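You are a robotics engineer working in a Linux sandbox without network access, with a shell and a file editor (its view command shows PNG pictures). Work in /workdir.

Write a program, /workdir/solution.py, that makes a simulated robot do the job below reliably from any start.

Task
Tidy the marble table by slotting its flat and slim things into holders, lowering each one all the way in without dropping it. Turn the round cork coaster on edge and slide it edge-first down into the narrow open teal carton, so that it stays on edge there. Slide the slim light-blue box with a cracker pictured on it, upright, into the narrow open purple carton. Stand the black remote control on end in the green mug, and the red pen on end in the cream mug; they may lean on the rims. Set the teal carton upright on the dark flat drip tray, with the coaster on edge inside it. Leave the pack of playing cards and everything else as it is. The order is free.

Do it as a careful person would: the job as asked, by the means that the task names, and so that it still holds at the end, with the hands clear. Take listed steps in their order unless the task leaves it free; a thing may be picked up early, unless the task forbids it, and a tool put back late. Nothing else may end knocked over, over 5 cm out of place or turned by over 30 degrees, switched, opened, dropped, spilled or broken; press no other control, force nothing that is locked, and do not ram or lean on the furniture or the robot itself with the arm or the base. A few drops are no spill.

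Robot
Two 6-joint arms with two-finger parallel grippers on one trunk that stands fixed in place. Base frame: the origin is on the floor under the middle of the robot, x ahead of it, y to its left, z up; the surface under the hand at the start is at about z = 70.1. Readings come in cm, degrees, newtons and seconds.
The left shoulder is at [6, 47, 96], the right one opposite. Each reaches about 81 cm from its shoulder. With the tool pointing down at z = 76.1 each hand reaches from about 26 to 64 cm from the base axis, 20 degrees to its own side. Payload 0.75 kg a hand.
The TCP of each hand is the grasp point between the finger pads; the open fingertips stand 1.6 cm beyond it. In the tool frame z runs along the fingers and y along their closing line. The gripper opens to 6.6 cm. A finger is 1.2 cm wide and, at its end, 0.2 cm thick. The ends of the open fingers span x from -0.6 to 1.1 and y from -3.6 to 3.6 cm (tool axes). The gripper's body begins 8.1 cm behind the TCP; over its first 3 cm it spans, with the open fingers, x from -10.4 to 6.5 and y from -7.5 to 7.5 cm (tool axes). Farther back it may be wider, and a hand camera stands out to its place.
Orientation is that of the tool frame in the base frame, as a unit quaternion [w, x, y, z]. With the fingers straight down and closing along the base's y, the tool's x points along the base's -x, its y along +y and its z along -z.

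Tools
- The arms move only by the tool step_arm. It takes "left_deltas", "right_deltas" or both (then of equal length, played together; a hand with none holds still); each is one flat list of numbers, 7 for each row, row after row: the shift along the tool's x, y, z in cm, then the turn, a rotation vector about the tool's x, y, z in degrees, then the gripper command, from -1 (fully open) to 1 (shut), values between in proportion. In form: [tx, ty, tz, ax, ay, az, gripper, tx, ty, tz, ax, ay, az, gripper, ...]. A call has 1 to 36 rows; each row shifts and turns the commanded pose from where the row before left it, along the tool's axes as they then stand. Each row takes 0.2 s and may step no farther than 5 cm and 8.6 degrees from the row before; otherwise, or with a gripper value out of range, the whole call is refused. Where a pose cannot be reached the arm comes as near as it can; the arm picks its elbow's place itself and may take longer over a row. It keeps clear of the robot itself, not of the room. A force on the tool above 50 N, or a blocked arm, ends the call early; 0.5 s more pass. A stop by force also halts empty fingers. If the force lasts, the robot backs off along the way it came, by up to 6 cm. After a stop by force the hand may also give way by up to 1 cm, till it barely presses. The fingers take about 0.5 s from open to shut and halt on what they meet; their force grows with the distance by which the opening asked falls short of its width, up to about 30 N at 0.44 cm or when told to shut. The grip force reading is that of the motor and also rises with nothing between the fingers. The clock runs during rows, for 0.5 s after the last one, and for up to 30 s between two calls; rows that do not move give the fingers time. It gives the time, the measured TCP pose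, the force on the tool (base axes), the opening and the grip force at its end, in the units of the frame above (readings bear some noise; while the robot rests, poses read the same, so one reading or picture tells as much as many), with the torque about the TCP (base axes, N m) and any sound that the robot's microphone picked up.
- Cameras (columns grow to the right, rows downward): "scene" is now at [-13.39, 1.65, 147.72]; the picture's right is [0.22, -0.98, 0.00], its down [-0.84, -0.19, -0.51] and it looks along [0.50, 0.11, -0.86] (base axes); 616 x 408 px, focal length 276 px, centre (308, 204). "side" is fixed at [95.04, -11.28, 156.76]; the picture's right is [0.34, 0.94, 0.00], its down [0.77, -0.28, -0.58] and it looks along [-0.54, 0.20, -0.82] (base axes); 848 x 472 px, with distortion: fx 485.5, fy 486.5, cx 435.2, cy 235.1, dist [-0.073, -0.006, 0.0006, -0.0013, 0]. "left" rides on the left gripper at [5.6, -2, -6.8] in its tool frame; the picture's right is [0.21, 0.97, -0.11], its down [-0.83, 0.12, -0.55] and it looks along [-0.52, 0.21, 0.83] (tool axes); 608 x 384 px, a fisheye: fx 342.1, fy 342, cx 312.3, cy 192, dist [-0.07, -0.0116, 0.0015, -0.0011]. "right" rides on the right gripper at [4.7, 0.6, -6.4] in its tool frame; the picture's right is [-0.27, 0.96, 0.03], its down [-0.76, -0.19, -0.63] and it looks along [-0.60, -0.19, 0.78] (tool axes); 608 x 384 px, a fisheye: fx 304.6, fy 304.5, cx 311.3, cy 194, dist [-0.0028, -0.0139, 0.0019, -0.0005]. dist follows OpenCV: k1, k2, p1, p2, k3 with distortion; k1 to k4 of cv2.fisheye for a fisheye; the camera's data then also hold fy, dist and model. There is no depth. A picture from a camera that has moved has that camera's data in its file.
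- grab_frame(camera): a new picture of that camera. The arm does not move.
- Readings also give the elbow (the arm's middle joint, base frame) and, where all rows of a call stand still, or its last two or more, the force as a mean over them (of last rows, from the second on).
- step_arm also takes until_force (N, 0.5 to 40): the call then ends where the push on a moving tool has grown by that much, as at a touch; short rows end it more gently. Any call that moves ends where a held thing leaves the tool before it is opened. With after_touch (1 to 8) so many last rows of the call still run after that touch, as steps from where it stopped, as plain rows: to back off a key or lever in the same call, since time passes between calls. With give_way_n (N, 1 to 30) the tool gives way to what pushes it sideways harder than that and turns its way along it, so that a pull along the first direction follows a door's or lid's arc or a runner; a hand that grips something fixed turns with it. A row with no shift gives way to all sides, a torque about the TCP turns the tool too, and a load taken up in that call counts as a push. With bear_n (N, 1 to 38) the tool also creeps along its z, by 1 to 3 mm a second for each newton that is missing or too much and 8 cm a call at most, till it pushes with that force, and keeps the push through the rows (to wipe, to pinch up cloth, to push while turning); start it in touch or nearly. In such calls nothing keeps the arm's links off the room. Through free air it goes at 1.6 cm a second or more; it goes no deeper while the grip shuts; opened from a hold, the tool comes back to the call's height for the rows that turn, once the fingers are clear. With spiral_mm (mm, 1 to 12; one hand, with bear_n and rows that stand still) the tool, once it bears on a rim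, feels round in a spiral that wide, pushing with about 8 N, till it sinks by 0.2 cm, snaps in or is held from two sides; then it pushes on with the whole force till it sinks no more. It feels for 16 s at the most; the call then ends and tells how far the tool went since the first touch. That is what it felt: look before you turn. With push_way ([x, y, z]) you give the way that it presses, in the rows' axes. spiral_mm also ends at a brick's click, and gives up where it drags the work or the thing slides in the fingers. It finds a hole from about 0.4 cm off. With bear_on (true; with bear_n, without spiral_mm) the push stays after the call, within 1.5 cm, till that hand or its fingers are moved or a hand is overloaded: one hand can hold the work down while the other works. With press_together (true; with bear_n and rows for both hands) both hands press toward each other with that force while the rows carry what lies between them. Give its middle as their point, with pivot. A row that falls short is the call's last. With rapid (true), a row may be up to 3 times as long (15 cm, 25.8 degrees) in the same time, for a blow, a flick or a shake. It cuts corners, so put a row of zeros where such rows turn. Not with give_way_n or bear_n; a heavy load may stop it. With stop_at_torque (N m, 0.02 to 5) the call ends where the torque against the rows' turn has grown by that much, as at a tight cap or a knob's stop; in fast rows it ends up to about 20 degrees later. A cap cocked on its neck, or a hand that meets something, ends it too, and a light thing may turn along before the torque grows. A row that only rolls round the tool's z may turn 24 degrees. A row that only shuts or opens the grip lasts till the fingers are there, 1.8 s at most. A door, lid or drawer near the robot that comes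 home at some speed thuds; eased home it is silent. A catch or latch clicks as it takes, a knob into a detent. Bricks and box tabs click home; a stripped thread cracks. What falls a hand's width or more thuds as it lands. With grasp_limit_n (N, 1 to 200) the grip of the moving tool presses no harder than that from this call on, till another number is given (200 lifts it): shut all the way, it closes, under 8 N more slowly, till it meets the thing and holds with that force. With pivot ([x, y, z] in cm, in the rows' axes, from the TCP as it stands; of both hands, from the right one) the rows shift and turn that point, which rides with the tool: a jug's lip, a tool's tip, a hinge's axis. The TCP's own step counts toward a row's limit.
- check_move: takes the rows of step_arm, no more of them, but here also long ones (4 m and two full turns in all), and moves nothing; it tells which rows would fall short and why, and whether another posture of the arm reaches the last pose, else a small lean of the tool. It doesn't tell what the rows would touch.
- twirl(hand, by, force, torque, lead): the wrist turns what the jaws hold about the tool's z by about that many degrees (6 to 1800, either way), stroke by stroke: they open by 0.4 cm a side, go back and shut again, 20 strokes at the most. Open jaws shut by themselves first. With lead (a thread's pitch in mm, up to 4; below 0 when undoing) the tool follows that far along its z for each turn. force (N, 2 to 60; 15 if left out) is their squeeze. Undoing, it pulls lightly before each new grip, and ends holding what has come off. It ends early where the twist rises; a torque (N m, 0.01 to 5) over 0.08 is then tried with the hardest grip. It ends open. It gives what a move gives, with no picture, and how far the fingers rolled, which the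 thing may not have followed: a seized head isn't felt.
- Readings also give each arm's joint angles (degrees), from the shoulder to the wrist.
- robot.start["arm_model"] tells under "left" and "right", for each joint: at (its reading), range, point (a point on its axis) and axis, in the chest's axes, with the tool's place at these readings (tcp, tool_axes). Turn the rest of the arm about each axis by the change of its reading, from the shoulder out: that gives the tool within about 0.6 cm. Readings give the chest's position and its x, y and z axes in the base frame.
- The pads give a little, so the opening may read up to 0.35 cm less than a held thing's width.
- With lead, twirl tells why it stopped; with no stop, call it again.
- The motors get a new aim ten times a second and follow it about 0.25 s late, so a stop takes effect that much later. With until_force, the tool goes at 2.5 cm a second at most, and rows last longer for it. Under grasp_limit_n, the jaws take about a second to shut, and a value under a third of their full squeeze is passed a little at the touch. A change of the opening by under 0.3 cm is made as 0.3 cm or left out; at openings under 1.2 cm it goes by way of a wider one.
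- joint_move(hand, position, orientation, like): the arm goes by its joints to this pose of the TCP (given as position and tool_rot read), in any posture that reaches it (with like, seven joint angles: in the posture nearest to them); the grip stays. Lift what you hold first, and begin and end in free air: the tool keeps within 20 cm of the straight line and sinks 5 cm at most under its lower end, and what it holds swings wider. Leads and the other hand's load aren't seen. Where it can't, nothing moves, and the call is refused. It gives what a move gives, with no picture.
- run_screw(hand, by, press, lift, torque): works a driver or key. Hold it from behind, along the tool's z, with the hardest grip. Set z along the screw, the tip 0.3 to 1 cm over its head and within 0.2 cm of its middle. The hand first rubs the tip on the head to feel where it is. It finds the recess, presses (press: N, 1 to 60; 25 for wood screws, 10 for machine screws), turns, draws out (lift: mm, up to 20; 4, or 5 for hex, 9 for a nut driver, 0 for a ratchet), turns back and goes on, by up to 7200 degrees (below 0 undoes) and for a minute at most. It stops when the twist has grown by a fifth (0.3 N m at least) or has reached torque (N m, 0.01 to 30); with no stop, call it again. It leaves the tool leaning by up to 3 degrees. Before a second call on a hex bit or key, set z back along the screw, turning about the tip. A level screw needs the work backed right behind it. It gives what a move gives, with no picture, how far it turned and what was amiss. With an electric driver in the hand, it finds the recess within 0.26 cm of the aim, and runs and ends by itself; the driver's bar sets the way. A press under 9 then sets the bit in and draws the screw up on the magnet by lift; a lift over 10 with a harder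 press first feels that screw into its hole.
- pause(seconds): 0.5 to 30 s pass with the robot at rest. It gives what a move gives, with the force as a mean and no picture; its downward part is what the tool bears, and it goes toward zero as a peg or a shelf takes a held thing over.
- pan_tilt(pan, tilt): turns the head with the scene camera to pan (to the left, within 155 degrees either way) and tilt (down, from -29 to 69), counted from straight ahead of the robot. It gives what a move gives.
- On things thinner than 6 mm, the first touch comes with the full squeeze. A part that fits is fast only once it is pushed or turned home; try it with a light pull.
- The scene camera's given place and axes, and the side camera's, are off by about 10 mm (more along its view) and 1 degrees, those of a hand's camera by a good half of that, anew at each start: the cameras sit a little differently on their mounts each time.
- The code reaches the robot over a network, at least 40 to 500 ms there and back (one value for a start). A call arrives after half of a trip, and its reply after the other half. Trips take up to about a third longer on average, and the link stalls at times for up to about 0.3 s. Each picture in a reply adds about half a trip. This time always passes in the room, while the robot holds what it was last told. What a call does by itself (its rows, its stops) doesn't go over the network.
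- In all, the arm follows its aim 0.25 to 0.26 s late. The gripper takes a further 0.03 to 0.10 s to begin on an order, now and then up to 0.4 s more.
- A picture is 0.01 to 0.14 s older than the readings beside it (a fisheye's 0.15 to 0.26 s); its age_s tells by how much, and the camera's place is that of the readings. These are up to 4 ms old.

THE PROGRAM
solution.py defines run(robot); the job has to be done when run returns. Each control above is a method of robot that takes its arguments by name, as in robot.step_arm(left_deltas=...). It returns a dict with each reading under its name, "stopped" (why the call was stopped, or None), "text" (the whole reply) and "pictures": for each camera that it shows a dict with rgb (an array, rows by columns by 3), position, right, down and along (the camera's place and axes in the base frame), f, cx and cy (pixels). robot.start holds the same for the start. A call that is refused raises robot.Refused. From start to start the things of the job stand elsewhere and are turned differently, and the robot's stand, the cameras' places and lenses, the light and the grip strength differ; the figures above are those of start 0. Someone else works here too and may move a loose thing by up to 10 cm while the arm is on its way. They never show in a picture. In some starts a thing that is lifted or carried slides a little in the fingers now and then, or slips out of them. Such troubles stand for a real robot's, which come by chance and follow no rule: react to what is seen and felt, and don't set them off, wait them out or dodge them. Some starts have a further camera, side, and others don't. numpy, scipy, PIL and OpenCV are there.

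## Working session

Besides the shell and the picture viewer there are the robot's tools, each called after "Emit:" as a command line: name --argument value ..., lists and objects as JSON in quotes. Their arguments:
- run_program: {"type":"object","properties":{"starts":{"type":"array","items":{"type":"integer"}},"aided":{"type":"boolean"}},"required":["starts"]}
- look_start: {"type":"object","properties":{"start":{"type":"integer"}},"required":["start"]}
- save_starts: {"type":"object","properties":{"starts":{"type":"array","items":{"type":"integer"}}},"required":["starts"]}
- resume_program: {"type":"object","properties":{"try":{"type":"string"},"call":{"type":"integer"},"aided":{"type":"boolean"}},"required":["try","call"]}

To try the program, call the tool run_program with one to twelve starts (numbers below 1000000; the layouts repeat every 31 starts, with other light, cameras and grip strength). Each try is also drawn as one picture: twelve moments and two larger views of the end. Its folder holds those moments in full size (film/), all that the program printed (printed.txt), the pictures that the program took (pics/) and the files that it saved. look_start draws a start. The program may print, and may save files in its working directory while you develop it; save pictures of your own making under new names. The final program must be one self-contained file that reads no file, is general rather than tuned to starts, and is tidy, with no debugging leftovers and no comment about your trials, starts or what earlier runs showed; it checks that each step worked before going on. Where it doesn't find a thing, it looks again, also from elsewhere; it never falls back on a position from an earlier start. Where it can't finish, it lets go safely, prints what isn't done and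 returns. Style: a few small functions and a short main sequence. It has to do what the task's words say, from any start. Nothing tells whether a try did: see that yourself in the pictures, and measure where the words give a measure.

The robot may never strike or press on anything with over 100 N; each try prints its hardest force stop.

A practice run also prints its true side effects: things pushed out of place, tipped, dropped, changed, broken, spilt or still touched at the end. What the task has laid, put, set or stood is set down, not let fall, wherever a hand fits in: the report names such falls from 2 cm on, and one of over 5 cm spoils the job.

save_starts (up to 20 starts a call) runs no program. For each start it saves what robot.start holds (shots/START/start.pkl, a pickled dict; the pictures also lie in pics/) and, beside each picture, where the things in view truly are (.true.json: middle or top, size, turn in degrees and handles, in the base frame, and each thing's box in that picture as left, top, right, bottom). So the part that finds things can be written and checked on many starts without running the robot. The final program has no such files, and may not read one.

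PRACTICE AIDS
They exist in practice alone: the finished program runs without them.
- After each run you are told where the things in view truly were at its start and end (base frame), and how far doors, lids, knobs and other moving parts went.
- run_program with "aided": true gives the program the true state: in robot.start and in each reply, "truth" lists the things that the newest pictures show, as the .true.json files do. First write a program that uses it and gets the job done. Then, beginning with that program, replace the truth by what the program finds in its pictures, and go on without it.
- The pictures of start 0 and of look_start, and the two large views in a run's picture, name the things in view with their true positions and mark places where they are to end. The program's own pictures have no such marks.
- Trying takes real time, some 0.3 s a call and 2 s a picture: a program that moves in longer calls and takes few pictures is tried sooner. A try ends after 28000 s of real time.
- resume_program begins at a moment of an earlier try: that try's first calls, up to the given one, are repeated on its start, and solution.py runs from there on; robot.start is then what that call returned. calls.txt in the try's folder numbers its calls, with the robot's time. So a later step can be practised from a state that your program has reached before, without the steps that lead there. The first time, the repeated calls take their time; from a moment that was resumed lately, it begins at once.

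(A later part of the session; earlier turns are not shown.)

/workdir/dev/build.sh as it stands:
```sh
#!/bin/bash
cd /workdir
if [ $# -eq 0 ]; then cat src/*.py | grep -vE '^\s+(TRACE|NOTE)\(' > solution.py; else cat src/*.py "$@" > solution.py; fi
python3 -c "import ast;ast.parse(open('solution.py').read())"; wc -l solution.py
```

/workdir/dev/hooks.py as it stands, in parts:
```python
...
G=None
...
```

View /workdir/out/a.png

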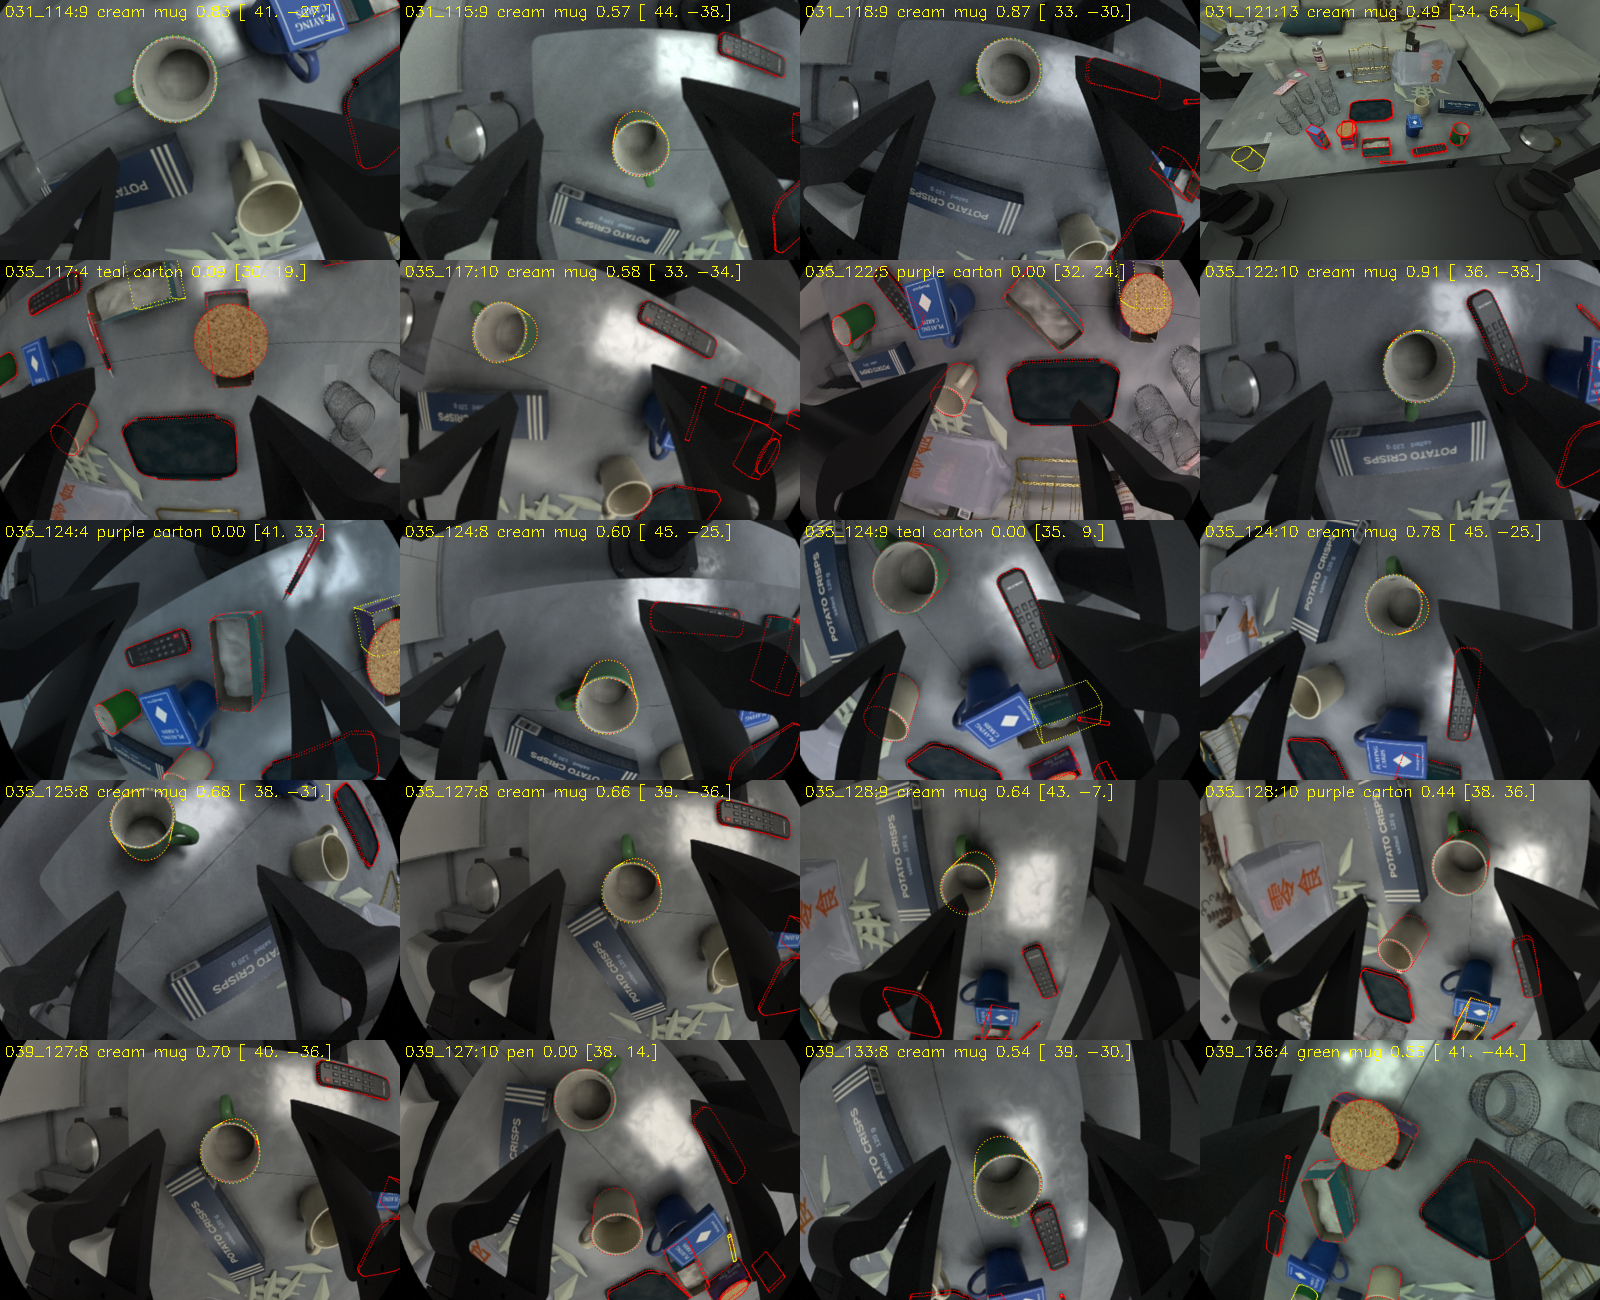

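```bash
cd /workdir && dev/build.sh && cp solution.py dev/safe_v2.py && dev/build.sh dev/hooks.py
```

```text
1885 solution.py
1941 solution.py
```

Emit:
run_program --starts '[148,149,150,151,152,153,154,155,156,157,158,159]' --aided true

```text
start 148: the program ran to its end; ended at 659 s after 313 calls; force stops 0; side effects: none; picture: runs/044_start148/film.png
truly, at the start (base frame, cm): remote control middle [24.8, -5.6, 72.3], turned 174.0 degrees; mug top [33.1, -33.6, 72.1], turned -116.0 degrees; pen middle [39.4, 3.5, 71.9], turned 2.0 degrees; mug top [53.8, -9.2, 72.1], turned -14.0 degrees; coaster middle [43.6, 27.7, 79.3], turned -97.0 degrees; tea carton top [33.4, 15.1, 71.7], turned -92.0 degrees; cracker box middle [32.2, 49.3, 77.8], turned 16.0 degrees; tea carton top [43.6, 27.7, 71.7], turned -7.0 degrees; peppermint tea box middle [33.4, 15.1, 75.2], turned -92.0 degrees; drip tray middle [65.7, 12.2, 72.2], turned 82.0 degrees; pack of cards middle [38.2, -4.8, 81.9], turned -97.0 degrees; mug middle [41.4, -5.2, 76.2], turned -7.0 degrees; berry tea box middle [43.6, 27.7, 75.2], turned -7.0 degrees; mug middle [55.5, -9.6, 76.2], turned -14.0 degrees; embossed glass middle [59.6, 46.9, 76.5], turned -65.0 degrees; embossed glass middle [66.0, 35.8, 76.5], turned -4.0 degrees
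truly, at the end (base frame, cm): remote control middle [34.1, -32.2, 80.2], turned 143.0 degrees; mug top [33.2, -33.5, 72.1], turned -116.0 degrees; pen middle [54.1, -9.8, 78.0], turned 115.0 degrees; coaster middle [63.8, 13.5, 76.8], turned 177.0 degrees; tea carton top [65.7, 14.0, 72.0], turned -73.0 degrees; cracker box middle [43.3, 27.7, 78.1], turned -97.0 degrees; tea carton top [43.6, 27.7, 71.7], turned -7.0 degrees; peppermint tea box middle [65.7, 14.0, 75.5], turned -73.0 degrees; drip tray middle [65.7, 12.2, 72.2], turned 82.0 degrees

start 149: the program ran to its end; ended at 630 s after 303 calls; force stops 0; side effects: none; picture: runs/044_start149/film.png
truly, at the start (base frame, cm): remote control middle [28.7, -8.3, 72.1], turned 2.0 degrees; pen middle [27.2, 17.1, 71.7], turned 104.0 degrees; coaster middle [43.8, 27.4, 79.0], turned -91.0 degrees; tea carton top [44.9, 11.1, 71.5], turned -113.0 degrees; cracker box middle [46.2, 39.7, 77.5], turned 81.0 degrees; tea carton top [43.8, 27.4, 71.5], turned -1.0 degrees; peppermint tea box middle [44.9, 11.1, 75.0], turned -113.0 degrees; drip tray middle [65.4, 16.2, 72.0], turned 80.0 degrees; pack of cards middle [41.8, -5.6, 81.7], turned -91.0 degrees; mug middle [45.1, -5.7, 76.0], turned -1.0 degrees; berry tea box middle [43.8, 27.4, 75.0], turned -1.0 degrees; mug middle [33.4, -31.6, 76.0], turned -60.0 degrees; mug middle [59.1, -9.3, 76.0], turned 100.0 degrees; embossed glass middle [67.9, 35.6, 76.6], turned 32.0 degrees; embossed glass middle [63.0, 46.1, 76.6], turned -32.0 degrees; crisp box middle [54.6, -37.3, 73.4], turned -97.0 degrees
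truly, at the end (base frame, cm): remote control middle [32.9, -28.5, 80.0], turned 167.0 degrees; mug top [32.5, -30.0, 71.9], turned -60.0 degrees; pen middle [60.2, -12.0, 77.8], turned 86.0 degrees; coaster middle [63.6, 18.7, 76.6], turned -92.0 degrees; tea carton top [65.4, 19.4, 71.8], turned -63.0 degrees; cracker box middle [43.9, 27.4, 77.7], turned 90.0 degrees; tea carton top [43.8, 27.4, 71.5], turned -1.0 degrees; peppermint tea box middle [65.4, 19.4, 75.3], turned -63.0 degrees; drip tray middle [65.4, 16.2, 72.0], turned 80.0 degrees
Setback: the remote does not show where it should.
Setback: the remote has been moved.

start 150: the program ran to its end; ended at 631 s after 326 calls; force stops 0; side effects: none; picture: runs/044_start150/film.png
truly, at the start (base frame, cm): remote control middle [28.2, -46.7, 71.4], turned -179.0 degrees; mug top [32.8, -68.0, 71.2], turned -27.0 degrees; pen middle [30.1, -28.7, 71.0], turned 42.0 degrees; mug top [56.9, -51.9, 71.2], turned 98.0 degrees; coaster middle [41.5, -11.1, 78.2], turned -92.0 degrees; cracker box middle [31.2, 8.9, 76.7], turned -126.0 degrees; tea carton top [41.5, -11.1, 70.8], turned -2.0 degrees; peppermint tea box middle [42.1, -26.9, 74.2], turned -73.0 degrees; drip tray middle [67.9, -23.1, 71.3], turned -178.0 degrees; pack of cards middle [38.6, -44.0, 80.9], turned -92.0 degrees; berry tea box middle [41.5, -11.1, 74.2], turned -2.0 degrees; mug middle [41.9, -44.1, 75.3], turned -2.0 degrees; embossed glass middle [55.5, 9.8, 75.6], turned 2.0 degrees; mug middle [56.6, -50.2, 75.3], turned 98.0 degrees; mug middle [34.4, -68.8, 75.3], turned -27.0 degrees; embossed glass middle [64.8, -5.2, 75.6], turned -25.0 degrees
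truly, at the end (base frame, cm): remote control middle [32.9, -68.1, 80.0], turned 121.0 degrees; mug top [32.8, -68.0, 71.2], turned -27.0 degrees; pen middle [56.2, -52.6, 77.1], turned -131.0 degrees; mug top [56.8, -51.9, 71.2], turned 98.0 degrees; coaster middle [66.7, -24.9, 75.8], turned -131.0 degrees; tea carton top [66.2, -23.1, 71.1], turned -179.0 degrees; cracker box middle [41.7, -10.7, 77.0], turned -94.0 degrees; tea carton top [41.5, -11.1, 70.8], turned -2.0 degrees; peppermint tea box middle [66.2, -23.1, 74.5], turned -179.0 degrees; drip tray middle [67.9, -23.1, 71.3], turned -178.0 degrees; mug middle [34.4, -68.8, 75.3], turned -27.0 degrees; pack of cards middle [38.6, -44.0, 80.9], turned -92.0 degrees

start 151: the program ran to its end; ended at 565 s after 290 calls; force stops 0; side effects: none; picture: runs/044_start151/film.png
truly, at the start (base frame, cm): remote control middle [31.8, -16.2, 71.3], turned -7.0 degrees; mug top [44.8, -36.7, 71.1], turned -133.0 degrees; pen middle [35.3, 8.0, 70.9], turned 118.0 degrees; coaster middle [44.8, 22.2, 78.3], turned -91.0 degrees; tea carton top [47.2, 8.6, 70.7], turned 76.0 degrees; cracker box middle [46.1, 41.9, 76.8], turned -36.0 degrees; tea carton top [44.8, 22.2, 70.7], turned -1.0 degrees; peppermint tea box middle [47.2, 8.6, 74.2], turned 76.0 degrees; drip tray middle [63.1, 9.4, 71.2], turned -94.0 degrees; pack of cards middle [42.7, -10.8, 80.9], turned -91.0 degrees; mug middle [46.0, -10.8, 75.2], turned -1.0 degrees; berry tea box middle [44.8, 22.2, 74.2], turned -1.0 degrees; mug middle [59.0, -14.6, 75.2], turned 156.0 degrees; embossed glass middle [59.6, 34.9, 75.4], turned 1.0 degrees; mug middle [43.6, -38.0, 75.2], turned -133.0 degrees; embossed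 glass middle [68.5, 28.6, 75.4], turned 41.0 degrees
truly, at the end (base frame, cm): remote control middle [45.6, -37.1, 79.9], turned 3.0 degrees; pen middle [60.1, -16.1, 76.9], turned 28.0 degrees; coaster middle [60.0, 12.4, 75.8], turned -122.0 degrees; tea carton top [61.8, 12.8, 71.0], turned 98.0 degrees; cracker box middle [44.8, 22.4, 77.1], turned 90.0 degrees; tea carton top [44.8, 22.2, 70.7], turned -1.0 degrees; peppermint tea box middle [61.8, 12.8, 74.5], turned 98.0 degrees; drip tray middle [63.1, 9.4, 71.2], turned -94.0 degrees

start 152: the program ran to its end; ended at 555 s after 279 calls; force stops 0; side effects: none; picture: runs/044_start152/film.png
truly, at the start (base frame, cm): remote control middle [33.8, -18.7, 71.9], turned -173.0 degrees; mug top [39.5, -34.0, 71.8], turned 170.0 degrees; pen middle [28.4, -0.8, 71.6], turned -94.0 degrees; mug top [60.1, -18.1, 71.8], turned 9.0 degrees; coaster middle [44.2, 21.1, 78.9], turned -87.0 degrees; tea carton top [35.6, 7.1, 71.4], turned -89.0 degrees; cracker box middle [41.6, 34.5, 77.3], turned 149.0 degrees; tea carton top [44.2, 21.1, 71.4], turned 3.0 degrees; peppermint tea box middle [35.6, 7.1, 74.8], turned -89.0 degrees; drip tray middle [63.8, 10.6, 71.8], turned -89.0 degrees; pack of cards middle [44.5, -11.9, 81.5], turned -87.0 degrees; mug middle [47.8, -11.7, 75.8], turned 3.0 degrees; mug middle [61.9, -17.9, 75.8], turned 9.0 degrees; mug middle [37.8, -33.7, 75.8], turned 170.0 degrees; berry tea box middle [44.2, 21.1, 74.8], turned 3.0 degrees; folded paper middle [71.1, -16.2, 71.6], its own corners [[70.7, -9.9, 72.4], [70.8, -22.5, 71.1], [71.5, -22.5, 71.1], [71.3, -9.9, 72.4]], 100% lying open
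truly, at the end (base frame, cm): remote control middle [40.5, -32.8, 79.8], turned -39.0 degrees; pen middle [61.0, -20.5, 78.6], turned -63.0 degrees; mug top [60.2, -18.2, 71.8], turned 9.0 degrees; coaster middle [62.0, 11.6, 76.4], turned -108.0 degrees; tea carton top [63.9, 12.2, 71.7], turned -64.0 degrees; cracker box middle [44.3, 21.1, 77.6], turned 93.0 degrees; tea carton top [44.2, 21.1, 71.4], turned 3.0 degrees; peppermint tea box middle [63.9, 12.2, 75.1], turned -64.0 degrees; drip tray middle [63.8, 10.6, 71.8], turned -89.0 degrees
Setback: the teal carton or the load has shifted.

start 153: the program ran to its end; ended at 601 s after 279 calls; force stops 0; side effects: none; picture: runs/044_start153/film.png
truly, at the start (base frame, cm): remote control middle [33.4, -23.8, 72.3], turned -63.0 degrees; mug top [35.1, -37.6, 72.1], turned -10.0 degrees; pen middle [27.6, 2.5, 71.9], turned 67.0 degrees; mug top [55.1, -13.2, 72.1], turned 134.0 degrees; coaster middle [37.6, 23.2, 79.0], turned -90.0 degrees; tea carton top [39.8, 7.2, 71.7], turned 41.0 degrees; cracker box middle [25.9, 42.5, 77.5], turned 48.0 degrees; tea carton top [37.6, 23.2, 71.7], turned 0.0 degrees; peppermint tea box middle [39.8, 7.2, 75.1], turned 41.0 degrees; drip tray middle [59.9, 10.4, 72.2], turned -88.0 degrees; pack of cards middle [35.9, -9.7, 81.9], turned -90.0 degrees; berry tea box middle [37.6, 23.2, 75.1], turned 0.0 degrees; mug middle [39.2, -9.8, 76.2], turned 0.0 degrees; embossed glass middle [50.0, 38.8, 76.8], turned 14.0 degrees; mug middle [53.9, -11.9, 76.2], turned 134.0 degrees; embossed glass middle [60.3, 31.5, 76.8], turned -13.0 degrees
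truly, at the end (base frame, cm): remote control middle [35.8, -39.1, 80.2], turned 25.0 degrees; mug top [35.1, -37.8, 72.1], turned -10.0 degrees; pen middle [54.7, -12.3, 77.9], turned 108.0 degrees; mug top [55.1, -13.2, 72.1], turned 134.0 degrees; coaster middle [56.5, 12.3, 76.6], turned -142.0 degrees; tea carton top [58.3, 12.2, 72.0], turned 92.0 degrees; cracker box middle [37.7, 23.2, 77.8], turned 89.0 degrees; peppermint tea box middle [58.3, 12.2, 75.4], turned 92.0 degrees; drip tray middle [59.9, 10.4, 72.2], turned -88.0 degrees; embossed glass middle [49.9, 53.4, 76.8], turned -80.0 degrees

start 154: the program ran to its end; ended at 580 s after 294 calls; force stops 0; side effects: none; picture: runs/044_start154/film.png
truly, at the start (base frame, cm): remote control middle [35.7, -41.7, 70.9], turned 131.0 degrees; pen middle [28.7, -14.4, 70.6], turned -79.0 degrees; mug top [53.9, -38.3, 70.8], turned -2.0 degrees; coaster middle [43.6, 4.3, 78.2], turned -95.0 degrees; tea carton top [40.5, -10.3, 70.4], turned -115.0 degrees; cracker box middle [48.3, 31.6, 76.6], turned 151.0 degrees; tea carton top [43.6, 4.3, 70.4], turned -5.0 degrees; peppermint tea box middle [40.5, -10.3, 74.0], turned -115.0 degrees; drip tray middle [66.3, -13.6, 70.8], turned -1.0 degrees; pack of cards middle [39.0, -28.4, 80.5], turned -95.0 degrees; berry tea box middle [43.6, 4.3, 74.0], turned -5.0 degrees; mug middle [42.3, -28.8, 74.8], turned -5.0 degrees; mug middle [55.7, -38.4, 74.8], turned -2.0 degrees; mug middle [28.6, -57.0, 74.8], turned -86.0 degrees; crisp box middle [55.1, -60.1, 72.3], turned -113.0 degrees; embossed glass middle [57.0, 21.4, 75.2], turned -73.0 degrees
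truly, at the end (base frame, cm): remote control middle [28.8, -53.6, 78.8], turned -11.0 degrees; mug top [28.5, -55.1, 70.8], turned -86.0 degrees; pen middle [53.1, -38.7, 76.6], turned 56.0 degrees; mug top [53.9, -38.3, 70.8], turned -2.0 degrees; coaster middle [63.1, -17.0, 75.5], turned -127.0 degrees; tea carton top [62.9, -15.1, 70.7], turned 179.0 degrees; cracker box middle [43.7, 4.6, 76.9], turned -95.0 degrees; tea carton top [43.6, 4.3, 70.4], turned -5.0 degrees; peppermint tea box middle [62.9, -15.1, 74.3], turned 179.0 degrees; drip tray middle [66.3, -13.6, 70.8], turned -1.0 degrees; mug middle [28.6, -56.9, 74.8], turned -86.0 degrees

start 155: the program ran to its end; ended at 776 s after 303 calls; force stops 0; side effects: none; picture: runs/044_start155/film.png
truly, at the start (base frame, cm): remote control middle [34.2, -9.4, 71.0], turned -1.0 degrees; pen middle [29.0, 21.5, 70.6], turned -50.0 degrees; mug top [61.1, -9.9, 70.8], turned 2.0 degrees; coaster middle [43.4, 30.2, 77.7], turned -86.0 degrees; tea carton top [39.2, 8.2, 70.4], turned 166.0 degrees; cracker box middle [30.3, 51.9, 76.2], turned 158.0 degrees; tea carton top [43.4, 30.2, 70.4], turned 4.0 degrees; peppermint tea box middle [39.2, 8.2, 73.8], turned 166.0 degrees; drip tray middle [67.9, 18.5, 70.9], turned -75.0 degrees; pack of cards middle [44.0, -2.9, 80.5], turned -86.0 degrees; mug middle [47.3, -2.6, 74.9], turned 4.0 degrees; berry tea box middle [43.4, 30.2, 73.8], turned 4.0 degrees; embossed glass middle [52.9, 47.5, 75.5], turned -51.0 degrees; mug middle [44.9, -26.2, 74.9], turned -83.0 degrees; mug middle [62.9, -9.8, 74.9], turned 2.0 degrees; embossed glass middle [51.3, 60.7, 75.5], turned -121.0 degrees
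truly, at the end (base frame, cm): remote control middle [44.8, -24.4, 79.6], turned 37.0 degrees; pen middle [63.2, -8.8, 77.7], turned -156.0 degrees; coaster middle [65.9, 18.6, 75.3], turned -85.0 degrees; tea carton top [67.2, 19.9, 70.7], turned 129.0 degrees; cracker box middle [43.1, 30.3, 76.5], turned 93.0 degrees; peppermint tea box middle [67.2, 19.9, 74.1], turned 129.0 degrees; drip tray middle [67.9, 18.5, 70.9], turned -75.0 degrees; embossed glass middle [51.3, 60.7, 75.5], turned -121.0 degrees
truly, parts that move: tea box flap turns from 0 (shut) to 160 (open) degrees: 80.3 at the start, 80.3 to 80.3 on the way, 80.3 at the end

start 156: the program ran to its end; ended at 596 s after 294 calls; force stops 0; side effects: none; picture: runs/044_start156/film.png
truly, at the start (base frame, cm): remote control middle [31.5, -4.6, 71.1], turned -150.0 degrees; mug top [38.1, -30.0, 70.9], turned 38.0 degrees; pen middle [25.6, 11.8, 70.7], turned 126.0 degrees; coaster middle [38.7, 31.7, 78.3], turned -83.0 degrees; tea carton top [39.0, 16.5, 70.5], turned -138.0 degrees; cracker box middle [33.8, 55.0, 76.7], turned -134.0 degrees; tea carton top [38.7, 31.7, 70.5], turned 7.0 degrees; peppermint tea box middle [39.0, 16.5, 74.1], turned -138.0 degrees; drip tray middle [63.6, 21.9, 70.9], turned -179.0 degrees; pack of cards middle [41.0, -1.2, 80.7], turned -83.0 degrees; mug middle [44.2, -0.9, 75.0], turned 7.0 degrees; berry tea box middle [38.7, 31.7, 74.1], turned 7.0 degrees; mug middle [57.9, -6.5, 75.0], turned 118.0 degrees; mug middle [39.5, -28.9, 75.0], turned 38.0 degrees; embossed glass middle [50.6, 45.9, 75.1], turned -48.0 degrees; folded paper middle [67.7, -3.9, 70.8], its own corners [[67.0, 2.4, 71.5], [67.8, -10.2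, 70.2], [68.5, -10.2, 70.2], [67.5, 2.4, 71.5]], 100% lying open
truly, at the end (base frame, cm): remote control middle [38.4, -30.7, 79.7], turned 155.0 degrees; pen middle [58.3, -8.8, 76.8], turned 24.0 degrees; coaster middle [62.0, 19.5, 75.7], turned -127.0 degrees; tea carton top [62.0, 21.4, 70.8], turned -179.0 degrees; cracker box middle [39.0, 31.9, 77.0], turned 97.0 degrees; peppermint tea box middle [62.0, 21.4, 74.4], turned -179.0 degrees; drip tray middle [63.6, 21.9, 70.9], turned -179.0 degrees; embossed glass middle [48.6, 72.3, 75.1], turned -60.0 degrees

start 157: the program ran to its end; ended at 682 s after 296 calls; force stops 0; side effects: none; picture: runs/044_start157/film.png
truly, at the start (base frame, cm): remote control middle [26.4, -8.4, 70.9], turned -14.0 degrees; mug top [38.6, -31.8, 70.7], turned -79.0 degrees; pen middle [24.1, 10.4, 70.5], turned -156.0 degrees; mug top [56.1, -9.9, 70.7], turned 172.0 degrees; coaster middle [35.9, 28.1, 77.8], turned -86.0 degrees; tea carton top [40.0, 6.0, 70.3], turned 16.0 degrees; cracker box middle [34.5, 51.8, 76.2], turned -137.0 degrees; tea carton top [35.9, 28.1, 70.3], turned 4.0 degrees; peppermint tea box middle [40.0, 6.0, 73.7], turned 16.0 degrees; drip tray middle [68.6, 23.1, 70.8], turned 27.0 degrees; pack of cards middle [36.9, -4.9, 80.4], turned -86.0 degrees; berry tea box middle [35.9, 28.1, 73.7], turned 4.0 degrees; mug middle [40.2, -4.7, 74.7], turned 4.0 degrees; embossed glass middle [47.2, 47.8, 75.2], turned 12.0 degrees; embossed glass middle [57.5, 35.5, 75.2], turned 27.0 degrees; embossed glass middle [43.7, 58.7, 75.2], turned -49.0 degrees
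truly, at the end (base frame, cm): remote control middle [38.5, -31.9, 79.4], turned 10.0 degrees; mug top [38.6, -31.8, 70.7], turned -79.0 degrees; pen middle [55.3, -9.3, 76.6], turned -68.0 degrees; mug top [56.1, -9.8, 70.7], turned 172.0 degrees; coaster middle [66.8, 24.5, 75.2], turned 136.0 degrees; tea carton top [67.1, 22.9, 70.6], turned 15.0 degrees; cracker box middle [36.0, 28.1, 76.5], turned 95.0 degrees; peppermint tea box middle [67.1, 22.9, 74.0], turned 15.0 degrees; drip tray middle [68.6, 23.1, 70.8], turned 27.0 degrees; embossed glass middle [43.7, 58.7, 75.2], turned -49.0 degrees
truly, parts that move: tea box flap turns from 0 (shut) to 160 (open) degrees: 75 at the start, 75 to 75 on the way, 75 at the end; bottle flip cap turns from 0 (shut) to 150 (open) degrees: 128 at the start, 128 to 128 on the way, 128 at the end

start 158: the program ran to its end; ended at 763 s after 331 calls; force stops 0; side effects: none; picture: runs/044_start158/film.png
truly, at the start (base frame, cm): remote control middle [26.8, -12.9, 70.8], turned 178.0 degrees; mug top [38.9, -36.0, 70.7], turned -173.0 degrees; pen middle [35.9, 8.3, 70.5], turned -106.0 degrees; mug top [49.5, -19.5, 70.7], turned -13.0 degrees; coaster middle [44.1, 22.9, 77.6], turned -93.0 degrees; tea carton top [48.4, 4.5, 70.2], turned 79.0 degrees; cracker box middle [32.4, 32.3, 76.1], turned -88.0 degrees; tea carton top [44.1, 22.9, 70.2], turned -3.0 degrees; peppermint tea box middle [48.4, 4.5, 73.6], turned 79.0 degrees; drip tray middle [64.0, 10.3, 70.7], turned 84.0 degrees; berry tea box middle [44.1, 22.9, 73.6], turned -3.0 degrees; pack of cards middle [41.0, -10.0, 80.5], turned -93.0 degrees; mug middle [44.3, -10.2, 74.7], turned -3.0 degrees; embossed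 glass middle [67.5, 30.2, 75.4], turned -21.0 degrees; mug middle [51.3, -19.9, 74.7], turned -13.0 degrees; embossed glass middle [63.1, 45.4, 75.4], turned -75.0 degrees
truly, at the end (base frame, cm): remote control middle [39.4, -36.1, 79.4], turned 139.0 degrees; mug top [38.9, -36.0, 70.7], turned -173.0 degrees; pen middle [48.6, -19.5, 76.6], turned -158.0 degrees; mug top [49.5, -19.5, 70.7], turned -13.0 degrees; coaster middle [62.5, 12.3, 75.2], turned -108.0 degrees; tea carton top [64.0, 13.3, 70.5], turned 107.0 degrees; cracker box middle [43.9, 22.3, 76.4], turned -93.0 degrees; peppermint tea box middle [64.0, 13.3, 73.9], turned 107.0 degrees; drip tray middle [64.0, 10.3, 70.7], turned 84.0 degrees
Setback: the cracker box slipped out of the fingers.
Setback: the pen has been moved.

start 159: the program ran to its end; ended at 558 s after 292 calls; force stops 0; side effects: none; picture: runs/044_start159/film.png
truly, at the start (base frame, cm): remote control middle [27.8, 15.4, 72.2], turned 26.0 degrees; mug top [43.4, -7.7, 72.1], turned -79.0 degrees; pen middle [26.5, 42.7, 71.9], turned -112.0 degrees; mug top [55.7, 10.3, 72.1], turned 87.0 degrees; coaster middle [38.6, 51.7, 79.3], turned -89.0 degrees; tea carton top [38.3, 36.2, 71.7], turned -102.0 degrees; cracker box middle [42.9, 62.2, 77.7], turned -74.0 degrees; peppermint tea box middle [38.3, 36.2, 75.2], turned -102.0 degrees; drip tray middle [66.9, 40.1, 72.1], turned -87.0 degrees; berry tea box middle [38.6, 51.7, 75.2], turned 1.0 degrees; pack of cards middle [37.9, 18.7, 81.8], turned -89.0 degrees; mug middle [43.7, -9.5, 76.1], turned -79.0 degrees; mug middle [41.2, 18.7, 76.1], turned 1.0 degrees; mug middle [55.7, 12.1, 76.1], turned 87.0 degrees; crisp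 box middle [56.7, -11.4, 73.6], turned -83.0 degrees; embossed glass middle [51.9, 70.2, 76.6], turned 3.0 degrees
truly, at the end (base frame, cm): remote control middle [43.4, -8.2, 80.8], turned 60.0 degrees; mug top [43.4, -7.7, 72.1], turned -79.0 degrees; pen middle [55.5, 11.1, 78.0], turned 105.0 degrees; mug top [55.7, 10.3, 72.1], turned 87.0 degrees; coaster middle [63.2, 38.4, 76.7], turned 143.0 degrees; tea carton top [65.1, 38.5, 72.0], turned -85.0 degrees; cracker box middle [38.8, 51.8, 78.0], turned -87.0 degrees; peppermint tea box middle [65.1, 38.5, 75.5], turned -85.0 degrees; drip tray middle [66.9, 40.1, 72.1], turned -87.0 degrees; berry tea box middle [38.7, 51.5, 75.2], turned 2.0 degrees; embossed glass middle [51.9, 70.2, 76.6], turned 3.0 degrees
```

```bash
cd /workdir && grep -B32 -A6 "SETBACK.*slipped" runs/044_start158/notes.txt | sed 's/  */ /g' | grep -v "move . 1 to" | cut -c1-170 | head -40; for d in runs/04[34]*; do grep -A1 -B0 ^touch $d/notes.txt | grep -v "^--" | grep ^touch | tail -2 | awk '{printf "%s/%s/%s ",$2,$3,$4}'; echo $d; done
```

```text
touch 3.925 3.95 0.1 None
touch 3.9 3.86 0.7 None
touch 3.875 3.86 0.1 None
touch 3.85 3.86 0.4 None
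touch 3.825 3.89 0.5 None
touch 3.8 3.78 0.0 None
touch 3.775 3.78 0.2 None
touch 3.75 3.78 0.2 None
touch 3.725 3.75 1.4 None
touch 3.7 3.42 23.2 None
 pic 48 l 380 crac* purp pen T:[0.5 0.1 4.7] err [ 0.5 0.1 -0.1] tilt 0 z70.0
{'cracker box', 'purple carton', 'pen'}
 move l 18 to [-28. -8. 123. -5. 63. 147.] miss [-0.16 -0.02 -0.14] w 3.72
! SETBACK pick the cracker box slipped out of the fingers
 pic 49 s 385 coas gree crac purp teal crea remo pen tray 
PLAN cracker box left 0.0 Plan False
> pick cracker box
 move l 27 to [-27. -6. 121. -6. 62. -40.] miss [-0.15 0.06 -0.25] w 6.61
 pic 50 l 394 crac purp pen 
3.727/3.74/0.3 3.702/3.6/4.3 runs/043_start127
3.737/3.74/1.5 3.712/3.65/4.9 runs/043_start132
3.638/3.7/2.8 3.613/3.7/3.0 runs/043_start135
3.831/3.84/0.7 3.806/3.72/5.6 runs/043_start139
3.674/3.71/1.1 3.649/3.62/5.1 runs/043_start141
3.737/3.81/2.5 3.712/3.67/21.6 runs/043_start142
3.911/3.92/1.0 3.886/3.7/24.0 runs/043_start143
3.921/3.9/0.6 3.896/3.81/3.0 runs/043_start144
3.87/3.89/1.7 3.845/3.82/4.7 runs/043_start145
3.817/3.86/0.4 3.792/3.83/2.9 runs/043_start146
3.949/3.98/1.8 3.924/3.9/6.1 runs/043_start147
3.749/3.72/0.2 3.724/3.61/3.0 runs/043_start9
3.856/3.88/1.2 3.831/3.7/17.2 runs/044_start148
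3.787/3.8/1.8 3.762/3.73/7.0 runs/044_start149
3.693/3.78/2.5 3.668/3.78/3.4 runs/044_start150
3.889/3.89/1.9 3.864/3.85/7.0 runs/044_start151
3.802/3.81/0.4 3.777/3.68/4.3 runs/044_start152
3.703/3.7/0.8 3.678/3.64/5.1 runs/044_start153
3.912/3.94/1.5 3.887/3.84/6.0 runs/044_start154
3.67/3.72/2.0 3.645/3.69/2.9 runs/044_start155
3.897/3.92/2.6 3.872/3.92/3.3 runs/044_start156
3.766/3.78/2.0 3.741/3.69/4.7 runs/044_start157
3.57/3.58/1.4 3.545/3.53/6.8 runs/044_start158
3.823/3.89/2.2 3.798/3.56/18.8 runs/044_start159
```

```bash
cd /workdir && for r in 043_start142 043_start143 044_start148 044_start159 044_start149 044_start151 044_start150; do n=$(grep -n ^touch runs/$r/notes.txt | tail -1 | cut -d: -f1); echo $r $(sed -n "${n}p" runs/$r/notes.txt) $(sed -n "$n,$((n+30))p" runs/$r/notes.txt | grep "move l" | awk '{printf "%s ",$NF}'); done; grep -n grab runs/044_start158/calls.txt | sed -n 47,50p; ls dev/*.py | tr '\n' ' '; ls -t dev/*.py | head -12 | xargs grep -l grip_force
```

```text
043_start142 touch 3.712 3.67 21.6 None 3.67 3.67 3.67 3.67 3.67 3.67 3.67 3.67 3.67 3.67 6.05
043_start143 touch 3.886 3.7 24.0 None 3.7 3.7 3.7 3.7 3.7 3.7 3.7 3.7 3.7 3.7 3.7
044_start148 touch 3.831 3.7 17.2 None 3.7 3.7 3.7 3.7 3.7 3.7 3.7 3.7 6.09 6.09
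044_start159 touch 3.798 3.56 18.8 None 3.56 3.56 3.56 3.56 3.56 3.56 3.56 3.56 3.56 3.56 3.56
044_start149 touch 3.762 3.73 7.0 None 3.73 3.73 3.73 3.73 3.73 3.73 3.73 3.73 3.73 3.73 6.13
044_start151 touch 3.864 3.85 7.0 None 3.81 3.81 3.81 3.81 3.81 3.81 3.81 3.81 3.81 3.81 3.81
044_start150 touch 3.668 3.78 3.4 None 6.05
131:131 334.1 s grab_frame
137:137 343.5 s grab_frame
162:162 379.9 s grab_frame
164:164 385.8 s grab_frame
dev/b2.py dev/bare.py dev/bench.py dev/bv.py dev/bv2.py dev/c1.py dev/c2.py dev/c3.py dev/c4.py dev/cam.py dev/cm.py dev/crops.py dev/e1.py dev/e2.py dev/e3.py dev/e4.py dev/e5.py dev/e6.py dev/e7.py dev/e8.py dev/e9.py dev/ed.py dev/f_bad.py dev/f_drop.py dev/false.py dev/g1.py dev/g10.py dev/g11.py dev/g12.py dev/g13.py dev/g2.py dev/g3.py dev/g4.py dev/g5.py dev/g6.py dev/g7.py dev/g8.py dev/g9.py dev/hm.py dev/hooks.py dev/lib.py dev/mkset.py dev/mont.py dev/ov.py dev/p1.py dev/p2.py dev/plan.py dev/q.py dev/r1.py dev/recall.py dev/recarve.py dev/rect.py dev/rv.py dev/safe_v1.py dev/safe_v2.py dev/seq.py dev/seq2.py dev/summ.py dev/t1.py dev/t2.py dev/truth.py dev/w1.py dev/w2.py dev/w3.py dev/x1.py dev/xlib.py dev/safe_v2.py
```

```bash
cd /workdir && cat > solution.py <<'E'
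import numpy as np
def run(robot):
    def go(ws,**o):
        r=robot.step_arm(left_deltas=[float(x) for w in ws for x in (0,0,0,0,0,0,1-2*w/6.6)],**o);return r
    go([4.4]*2,grasp_limit_n=200)
    for rows,back in ((2,0.5),(1,0.5),(4,0.5),(2,0.34),(1,0.34),(2,1.0),(2,0.5)):
        out=[]
        for n in np.arange(3.8,3.6,-0.0125):
            go([n+back]*rows);r=go([n]*rows)
            s=f"{n:.3f}:{r['left_width']}/{r['left_grip_force']}"
            if r['left_grip_force']>14:
                r=go([n]*2);s+=f">{r['left_width']}/{r['left_grip_force']}"
            out.append(s)
        print(rows,back,' '.join(out))
    print(r['text'][-400:])
    go([6.6]*2)
E
```

```text
(no output)
```

Emit:
resume_program --try "044_start158" --call 137

```text
start 158: the program ran to its end; ended at 680 s after 226 calls; force stops 0; side effects: none; picture: runs/045_start158/film.png
truly, at the start (base frame, cm): remote control middle [26.8, -12.9, 70.8], turned 178.0 degrees; mug top [38.9, -36.0, 70.7], turned -173.0 degrees; pen middle [35.9, 8.3, 70.5], turned -106.0 degrees; mug top [49.5, -19.5, 70.7], turned -13.0 degrees; coaster middle [44.1, 22.9, 77.6], turned -93.0 degrees; tea carton top [48.4, 4.5, 70.2], turned 79.0 degrees; cracker box middle [32.4, 32.3, 76.1], turned -88.0 degrees; tea carton top [44.1, 22.9, 70.2], turned -3.0 degrees; peppermint tea box middle [48.4, 4.5, 73.6], turned 79.0 degrees; drip tray middle [64.0, 10.3, 70.7], turned 84.0 degrees; berry tea box middle [44.1, 22.9, 73.6], turned -3.0 degrees; pack of cards middle [41.0, -10.0, 80.5], turned -93.0 degrees; mug middle [44.3, -10.2, 74.7], turned -3.0 degrees; embossed glass middle [67.5, 30.2, 75.4], turned -21.0 degrees; mug middle [51.3, -19.9, 74.7], turned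 -13.0 degrees; embossed glass middle [63.1, 45.4, 75.4], turned -75.0 degrees
truly, at the end (base frame, cm): remote control middle [26.8, -12.9, 70.8], turned 178.0 degrees; mug top [38.9, -36.0, 70.7], turned -173.0 degrees; pen middle [35.9, 8.3, 70.5], turned -106.0 degrees; mug top [49.5, -19.5, 70.7], turned -13.0 degrees; coaster middle [62.5, 12.3, 75.2], turned -108.0 degrees; tea carton top [64.0, 13.3, 70.5], turned 107.0 degrees; cracker box middle [32.4, 32.5, 76.1], turned -88.0 degrees; tea carton top [44.1, 22.9, 70.2], turned -3.0 degrees; peppermint tea box middle [64.0, 13.3, 73.9], turned 107.0 degrees; drip tray middle [64.0, 10.3, 70.7], turned 84.0 degrees; berry tea box middle [44.1, 22.9, 73.6], turned -3.0 degrees; embossed glass middle [52.5, 57.7, 75.4], turned -64.0 degrees; embossed glass middle [63.1, 45.4, 75.4], turned -75.0 degrees; embossed glass middle [67.5, 30.2, 75.4], turned -21.0 degrees; pack of cards middle [41.0, -10.0, 80.5], turned -93.0 degrees; embossed glass middle [68.9, 54.7, 75.4], turned -80.0 degrees
2 0.5 3.800:3.78/0.7 3.787:3.78/0.5 3.775:3.78/0.4 3.762:3.78/0.2 3.750:3.81/0.4 3.737:3.75/1.8 3.725:3.67/6.7 3.712:3.75/2.7 3.700:3.67/6.2 3.687:3.75/2.4 3.675:3.72/3.2 3.662:3.72/3.1 3.650:3.72/3.4 3.637:3.72/3.7 3.625:3.72/3.3 3.612:3.61/1.2
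1 0.5 3.800:3.81/0.5 3.787:3.81/0.3 3.775:3.81/0.9 3.762:3.72/0.4 3.750:3.72/0.6 3.737:3.72/0.8 3.725:3.72/0.4 3.712:3.75/0.1 3.700:3.75/0.7 3.687:3.64/0.4 3.675:3.64/0.0 3.662:3.67/0.2 3.650:3.67/0.5 3.637:3.67/0.5 3.625:3.67/0.4 3.612:3.61/1.2
4 0.5 3.800:3.81/0.3 3.787:3.81/0.0 3.775:3.81/0.1 3.762:3.72/0.0 3.750:3.72/0.5 3.737:3.75/0.4 3.725:3.75/0.1 3.712:3.75/0.8 3.700:3.75/0.6 3.687:3.64/0.3 3.675:3.67/0.4 3.662:3.67/0.4 3.650:3.67/0.1 3.637:3.67/0.3 3.625:3.67/0.3 3.612:3.61/0.6
2 0.34 3.800:3.81/0.4 3.787:3.81/0.2 3.775:3.81/0.1 3.762:3.72/0.4 3.750:3.72/0.1 3.737:3.75/0.1 3.725:3.75/0.2 3.712:3.75/0.2 3.700:3.75/0.6 3.687:3.67/0.0 3.675:3.67/0.3 3.662:3.67/0.1 3.650:3.67/0.6 3.637:3.61/0.8 3.625:3.61/0.2 3.612:3.64/0.3
1 0.34 3.800:3.84/0.1 3.787:3.84/0.4 3.775:3.75/0.4 3.762:3.75/0.3 3.750:3.75/0.4 3.737:3.75/0.6 3.725:3.75/0.7 3.712:3.67/0.6 3.700:3.67/0.1 3.687:3.67/0.2 3.675:3.7/0.3 3.662:3.7/0.1 3.650:3.7/0.1 3.637:3.61/0.5 3.625:3.61/0.2 3.612:3.64/0.2
2 1.0 3.800:3.84/0.2 3.787:3.84/0.1 3.775:3.75/0.7 3.762:3.75/0.2 3.750:3.75/0.3 3.737:3.75/0.2 3.725:3.75/0.3 3.712:3.75/0.7 3.700:3.67/0.6 3.687:3.67/0.4 3.675:3.67/0.3 3.662:3.67/0.3 3.650:3.7/0.7 3.637:3.61/0.8 3.625:3.61/0.0 3.612:3.64/0.6
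2 0.5 3.800:3.84/0.4 3.787:3.84/0.1 3.775:3.75/0.2 3.762:3.75/0.1 3.750:3.75/0.1 3.737:3.75/0.1 3.725:3.75/0.1 3.712:3.67/0.1 3.700:3.67/0.1 3.687:3.67/0.4 3.675:3.67/0.2 3.662:3.7/0.6 3.650:3.7/0.1 3.637:3.61/0.8 3.625:3.61/0.2 3.612:3.64/0.2
ght_mean force: [0.26, 0.45, -0.33]
right_moment: [-0.17, -0.08, 0.02]
right_width: 6.61
right_grip_force: 0.1
right_joint angles: [-50.1, -14.6, 0.0, 100.6, 0.0, 89.8, -0.1]
right_elbow: [4.92, -45.59, 126.51]
left joints allow a turn about the tool's z of: [30.0, -320.0]
chest position: [0.02, -0.0, 96.0]
chest axes: [[1.0, 0.0, 0.0], [0.0, 1.0, 0.0], [0.0, 0.0, 1.0]]
head pan, tilt: [9.1, 52.0]
```

```bash
cd /workdir && cat > dev/g14.py <<'E'
import sys,re,glob
for d in sys.argv[1:]:
    N=open(d+'/notes.txt').read().splitlines();i=[k for k,l in enumerate(N) if l.startswith('touch')][0]
    pic=int([l for l in N[:i] if l.startswith('  pic')][-1].split()[1]);j=next(k for k in range(i,len(N)) if N[k].startswith('  pic'))
    C=[l.split() for l in open(d+'/calls.txt')];G=[k for k,c in enumerate(C) if c[3]=='grab_frame']
    t=[float(c[1]) for c in C[G[pic]:G[pic+1]]]
    print(d[5:],'call',G[pic]+1,[round(b-a,1) for a,b in zip(t,t[1:])][-8:],[l.split()[-1] for l in N[i:j] if 'move' in l][-8:],N[j-1])
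E
python3 dev/g14.py runs/043_start14[2357] runs/044_start1{48,58,59,49,51,50,55}; sed -n 138,172p runs/045_start158/calls.txt | awk '{printf "%.1f ",$2-p;p=$2}'
```

```text
043_start142 call 132 [5.8, 1.2, 1.1, 1.0, 1.0, 1.1, 2.1, 0.8] ['3.81', '4.32', '3.83', '4.24', '3.81', '4.21', '3.81', '4.21'] touch 3.712 3.67 21.6 None
043_start143 call 130 [1.1, 1.0, 1.2, 1.1, 1.2, 1.1, 1.0, 1.5] ['4.48', '4.0', '4.48', '4.0', '4.37', '3.92', '4.4', '3.7'] touch 3.886 3.7 24.0 None
043_start145 call 133 [1.0, 1.2, 1.1, 5.8, 1.3, 1.0, 1.0, 1.3] ['4.39', '3.92', '4.43', '3.92', '4.32', '3.89', '4.39', '3.82'] touch 3.845 3.82 4.7 None
043_start147 call 139 [1.2, 1.1, 1.1, 1.2, 1.1, 1.3, 1.4, 1.1] ['4.5', '4.0', '4.5', '4.03', '4.42', '3.98', '4.37', '3.9'] touch 3.924 3.9 6.1 None
044_start148 call 132 [1.2, 1.1, 1.7, 1.3, 1.2, 1.1, 1.5, 1.5] ['4.41', '3.91', '4.41', '3.92', '4.33', '3.88', '4.38', '3.7'] touch 3.831 3.7 17.2 None
044_start158 call 137 [1.5, 1.4, 1.5, 1.4, 1.5, 1.4, 1.3, 1.3] ['4.28', '3.78', '4.28', '3.78', '4.2', '3.75', '4.23', '3.42'] touch 3.7 3.42 23.2 None
044_start159 call 137 [1.0, 1.2, 1.1, 1.2, 1.0, 1.2, 1.6, 0.8] ['3.93', '4.36', '3.89', '4.32', '3.89', '4.29', '3.89', '4.29'] touch 3.798 3.56 18.8 None
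044_start149 call 131 [1.6, 1.1, 1.1, 1.3, 1.2, 1.3, 1.9, 1.3] ['4.36', '3.86', '4.36', '3.86', '4.26', '3.8', '4.3', '3.73'] touch 3.762 3.73 7.0 None
044_start151 call 139 [1.2, 1.1, 1.2, 1.1, 1.2, 1.1, 1.4, 0.9] ['4.4', '3.92', '4.44', '3.92', '4.44', '3.89', '4.4', '3.85'] touch 3.864 3.85 7.0 None
044_start150 call 127 [1.0, 1.1, 1.2, 1.1, 1.2, 1.1, 1.7, 0.8] ['3.81', '4.3', '3.81', '4.3', '3.81', '4.23', '3.78', '4.3'] touch 3.745 3.67 27.1 None
044_start155 call 130 [1.7, 1.6, 2.2, 1.4, 1.6, 1.8, 2.0, 1.6] ['4.26', '3.72', '4.26', '3.72', '4.14', '3.72', '4.1', '3.69'] touch 3.645 3.69 2.9 None
345.0 1.3 1.6 1.5 1.4 1.5 1.6 1.5 1.5 1.4 1.5 1.4 1.5 1.7 1.7 1.6 1.5 1.6 1.8 1.3 1.5 1.6 1.6 1.5 1.6 1.5 1.6 1.5 1.5 1.3 1.4 1.3 2.3 1.4 1.1 
```

```bash
cd /workdir && grep -n -B3 -A1 joint_move runs/044_start159/calls.txt | tail -5; cat > solution.py <<'E'
import numpy as np
def run(robot):
    def go(ws,**o):
        r=robot.step_arm(left_deltas=[float(x) for w in ws for x in (0,0,0,0,0,0,1-2*w/6.6)],**o);return r
    def show(r): print(r['left_width'],r['left_grip_force'],r['stopped'],'|',[l for l in r['text'].splitlines() if not l.startswith(('left_','right_','chest','head','time','left joints'))])
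    show(robot.start)
    show(go([3.798]*2,grasp_limit_n=200))
    show(go([3.798]*2,grasp_limit_n=200))
    go([6.6]*2)
E
```

```text
159-159 309.4 s step_arm
160-160 310.6 s step_arm
161-161 312.2 s step_arm
162:162 313.0 s joint_move
163-163 313.1 s grab_frame
```

Emit:
resume_program --try "044_start159" --call 161

```text
start 159: the program ran to its end; ended at 315 s after 3 calls; force stops 0; side effects: none; picture: runs/046_start159/film.png
truly, at the start (base frame, cm): remote control middle [27.8, 15.4, 72.2], turned 26.0 degrees; mug top [43.4, -7.7, 72.1], turned -79.0 degrees; pen middle [26.5, 42.7, 71.9], turned -112.0 degrees; mug top [55.7, 10.3, 72.1], turned 87.0 degrees; coaster middle [38.6, 51.7, 79.3], turned -89.0 degrees; tea carton top [38.3, 36.2, 71.7], turned -102.0 degrees; cracker box middle [42.9, 62.2, 77.7], turned -74.0 degrees; peppermint tea box middle [38.3, 36.2, 75.2], turned -102.0 degrees; drip tray middle [66.9, 40.1, 72.1], turned -87.0 degrees; berry tea box middle [38.6, 51.7, 75.2], turned 1.0 degrees; pack of cards middle [37.9, 18.7, 81.8], turned -89.0 degrees; mug middle [43.7, -9.5, 76.1], turned -79.0 degrees; mug middle [41.2, 18.7, 76.1], turned 1.0 degrees; mug middle [55.7, 12.1, 76.1], turned 87.0 degrees; crisp box middle [56.7, -11.4, 73.6], turned -83.0 degrees; embossed glass middle [51.9, 70.2, 76.6], turned 3.0 degrees
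truly, at the end (base frame, cm): remote control middle [27.8, 15.4, 72.2], turned 26.0 degrees; mug top [43.4, -7.7, 72.1], turned -79.0 degrees; pen middle [26.5, 42.7, 71.9], turned -112.0 degrees; mug top [55.7, 10.3, 72.1], turned 87.0 degrees; coaster middle [63.2, 38.4, 76.7], turned 143.0 degrees; tea carton top [65.1, 38.5, 72.0], turned -85.0 degrees; cracker box middle [42.9, 62.2, 77.7], turned -74.0 degrees; peppermint tea box middle [65.1, 38.5, 75.5], turned -85.0 degrees; drip tray middle [66.9, 40.1, 72.1], turned -87.0 degrees; embossed glass middle [51.9, 70.2, 76.6], turned 3.0 degrees; berry tea box middle [38.7, 51.5, 75.2], turned 2.0 degrees; embossed glass middle [64.5, 59.5, 76.6], turned 53.0 degrees; embossed glass middle [49.2, 87.9, 76.6], turned -125.0 degrees; embossed glass middle [61.1, 86.2, 76.6], turned -69.0 degrees; embossed glass middle [74.1, 62.0, 76.6], turned 148.0 degrees; embossed glass middle [70.5, 78.4, 76.6], turned 79.0 degrees
truly, parts that move: bottle flip cap turns from 0 (shut) to 150 (open) degrees: 128 at the start, 128 to 128 on the way, 128 at the end
3.56 18.5 stopped in row 2 (left hand): the held thing left the tool; the commanded pose is now the measured one | ['stopped in row 2 (left hand): the held thing left the tool; the commanded pose is now the measured one']
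3.56 18.3 None | []
3.56 18.1 None | []
```

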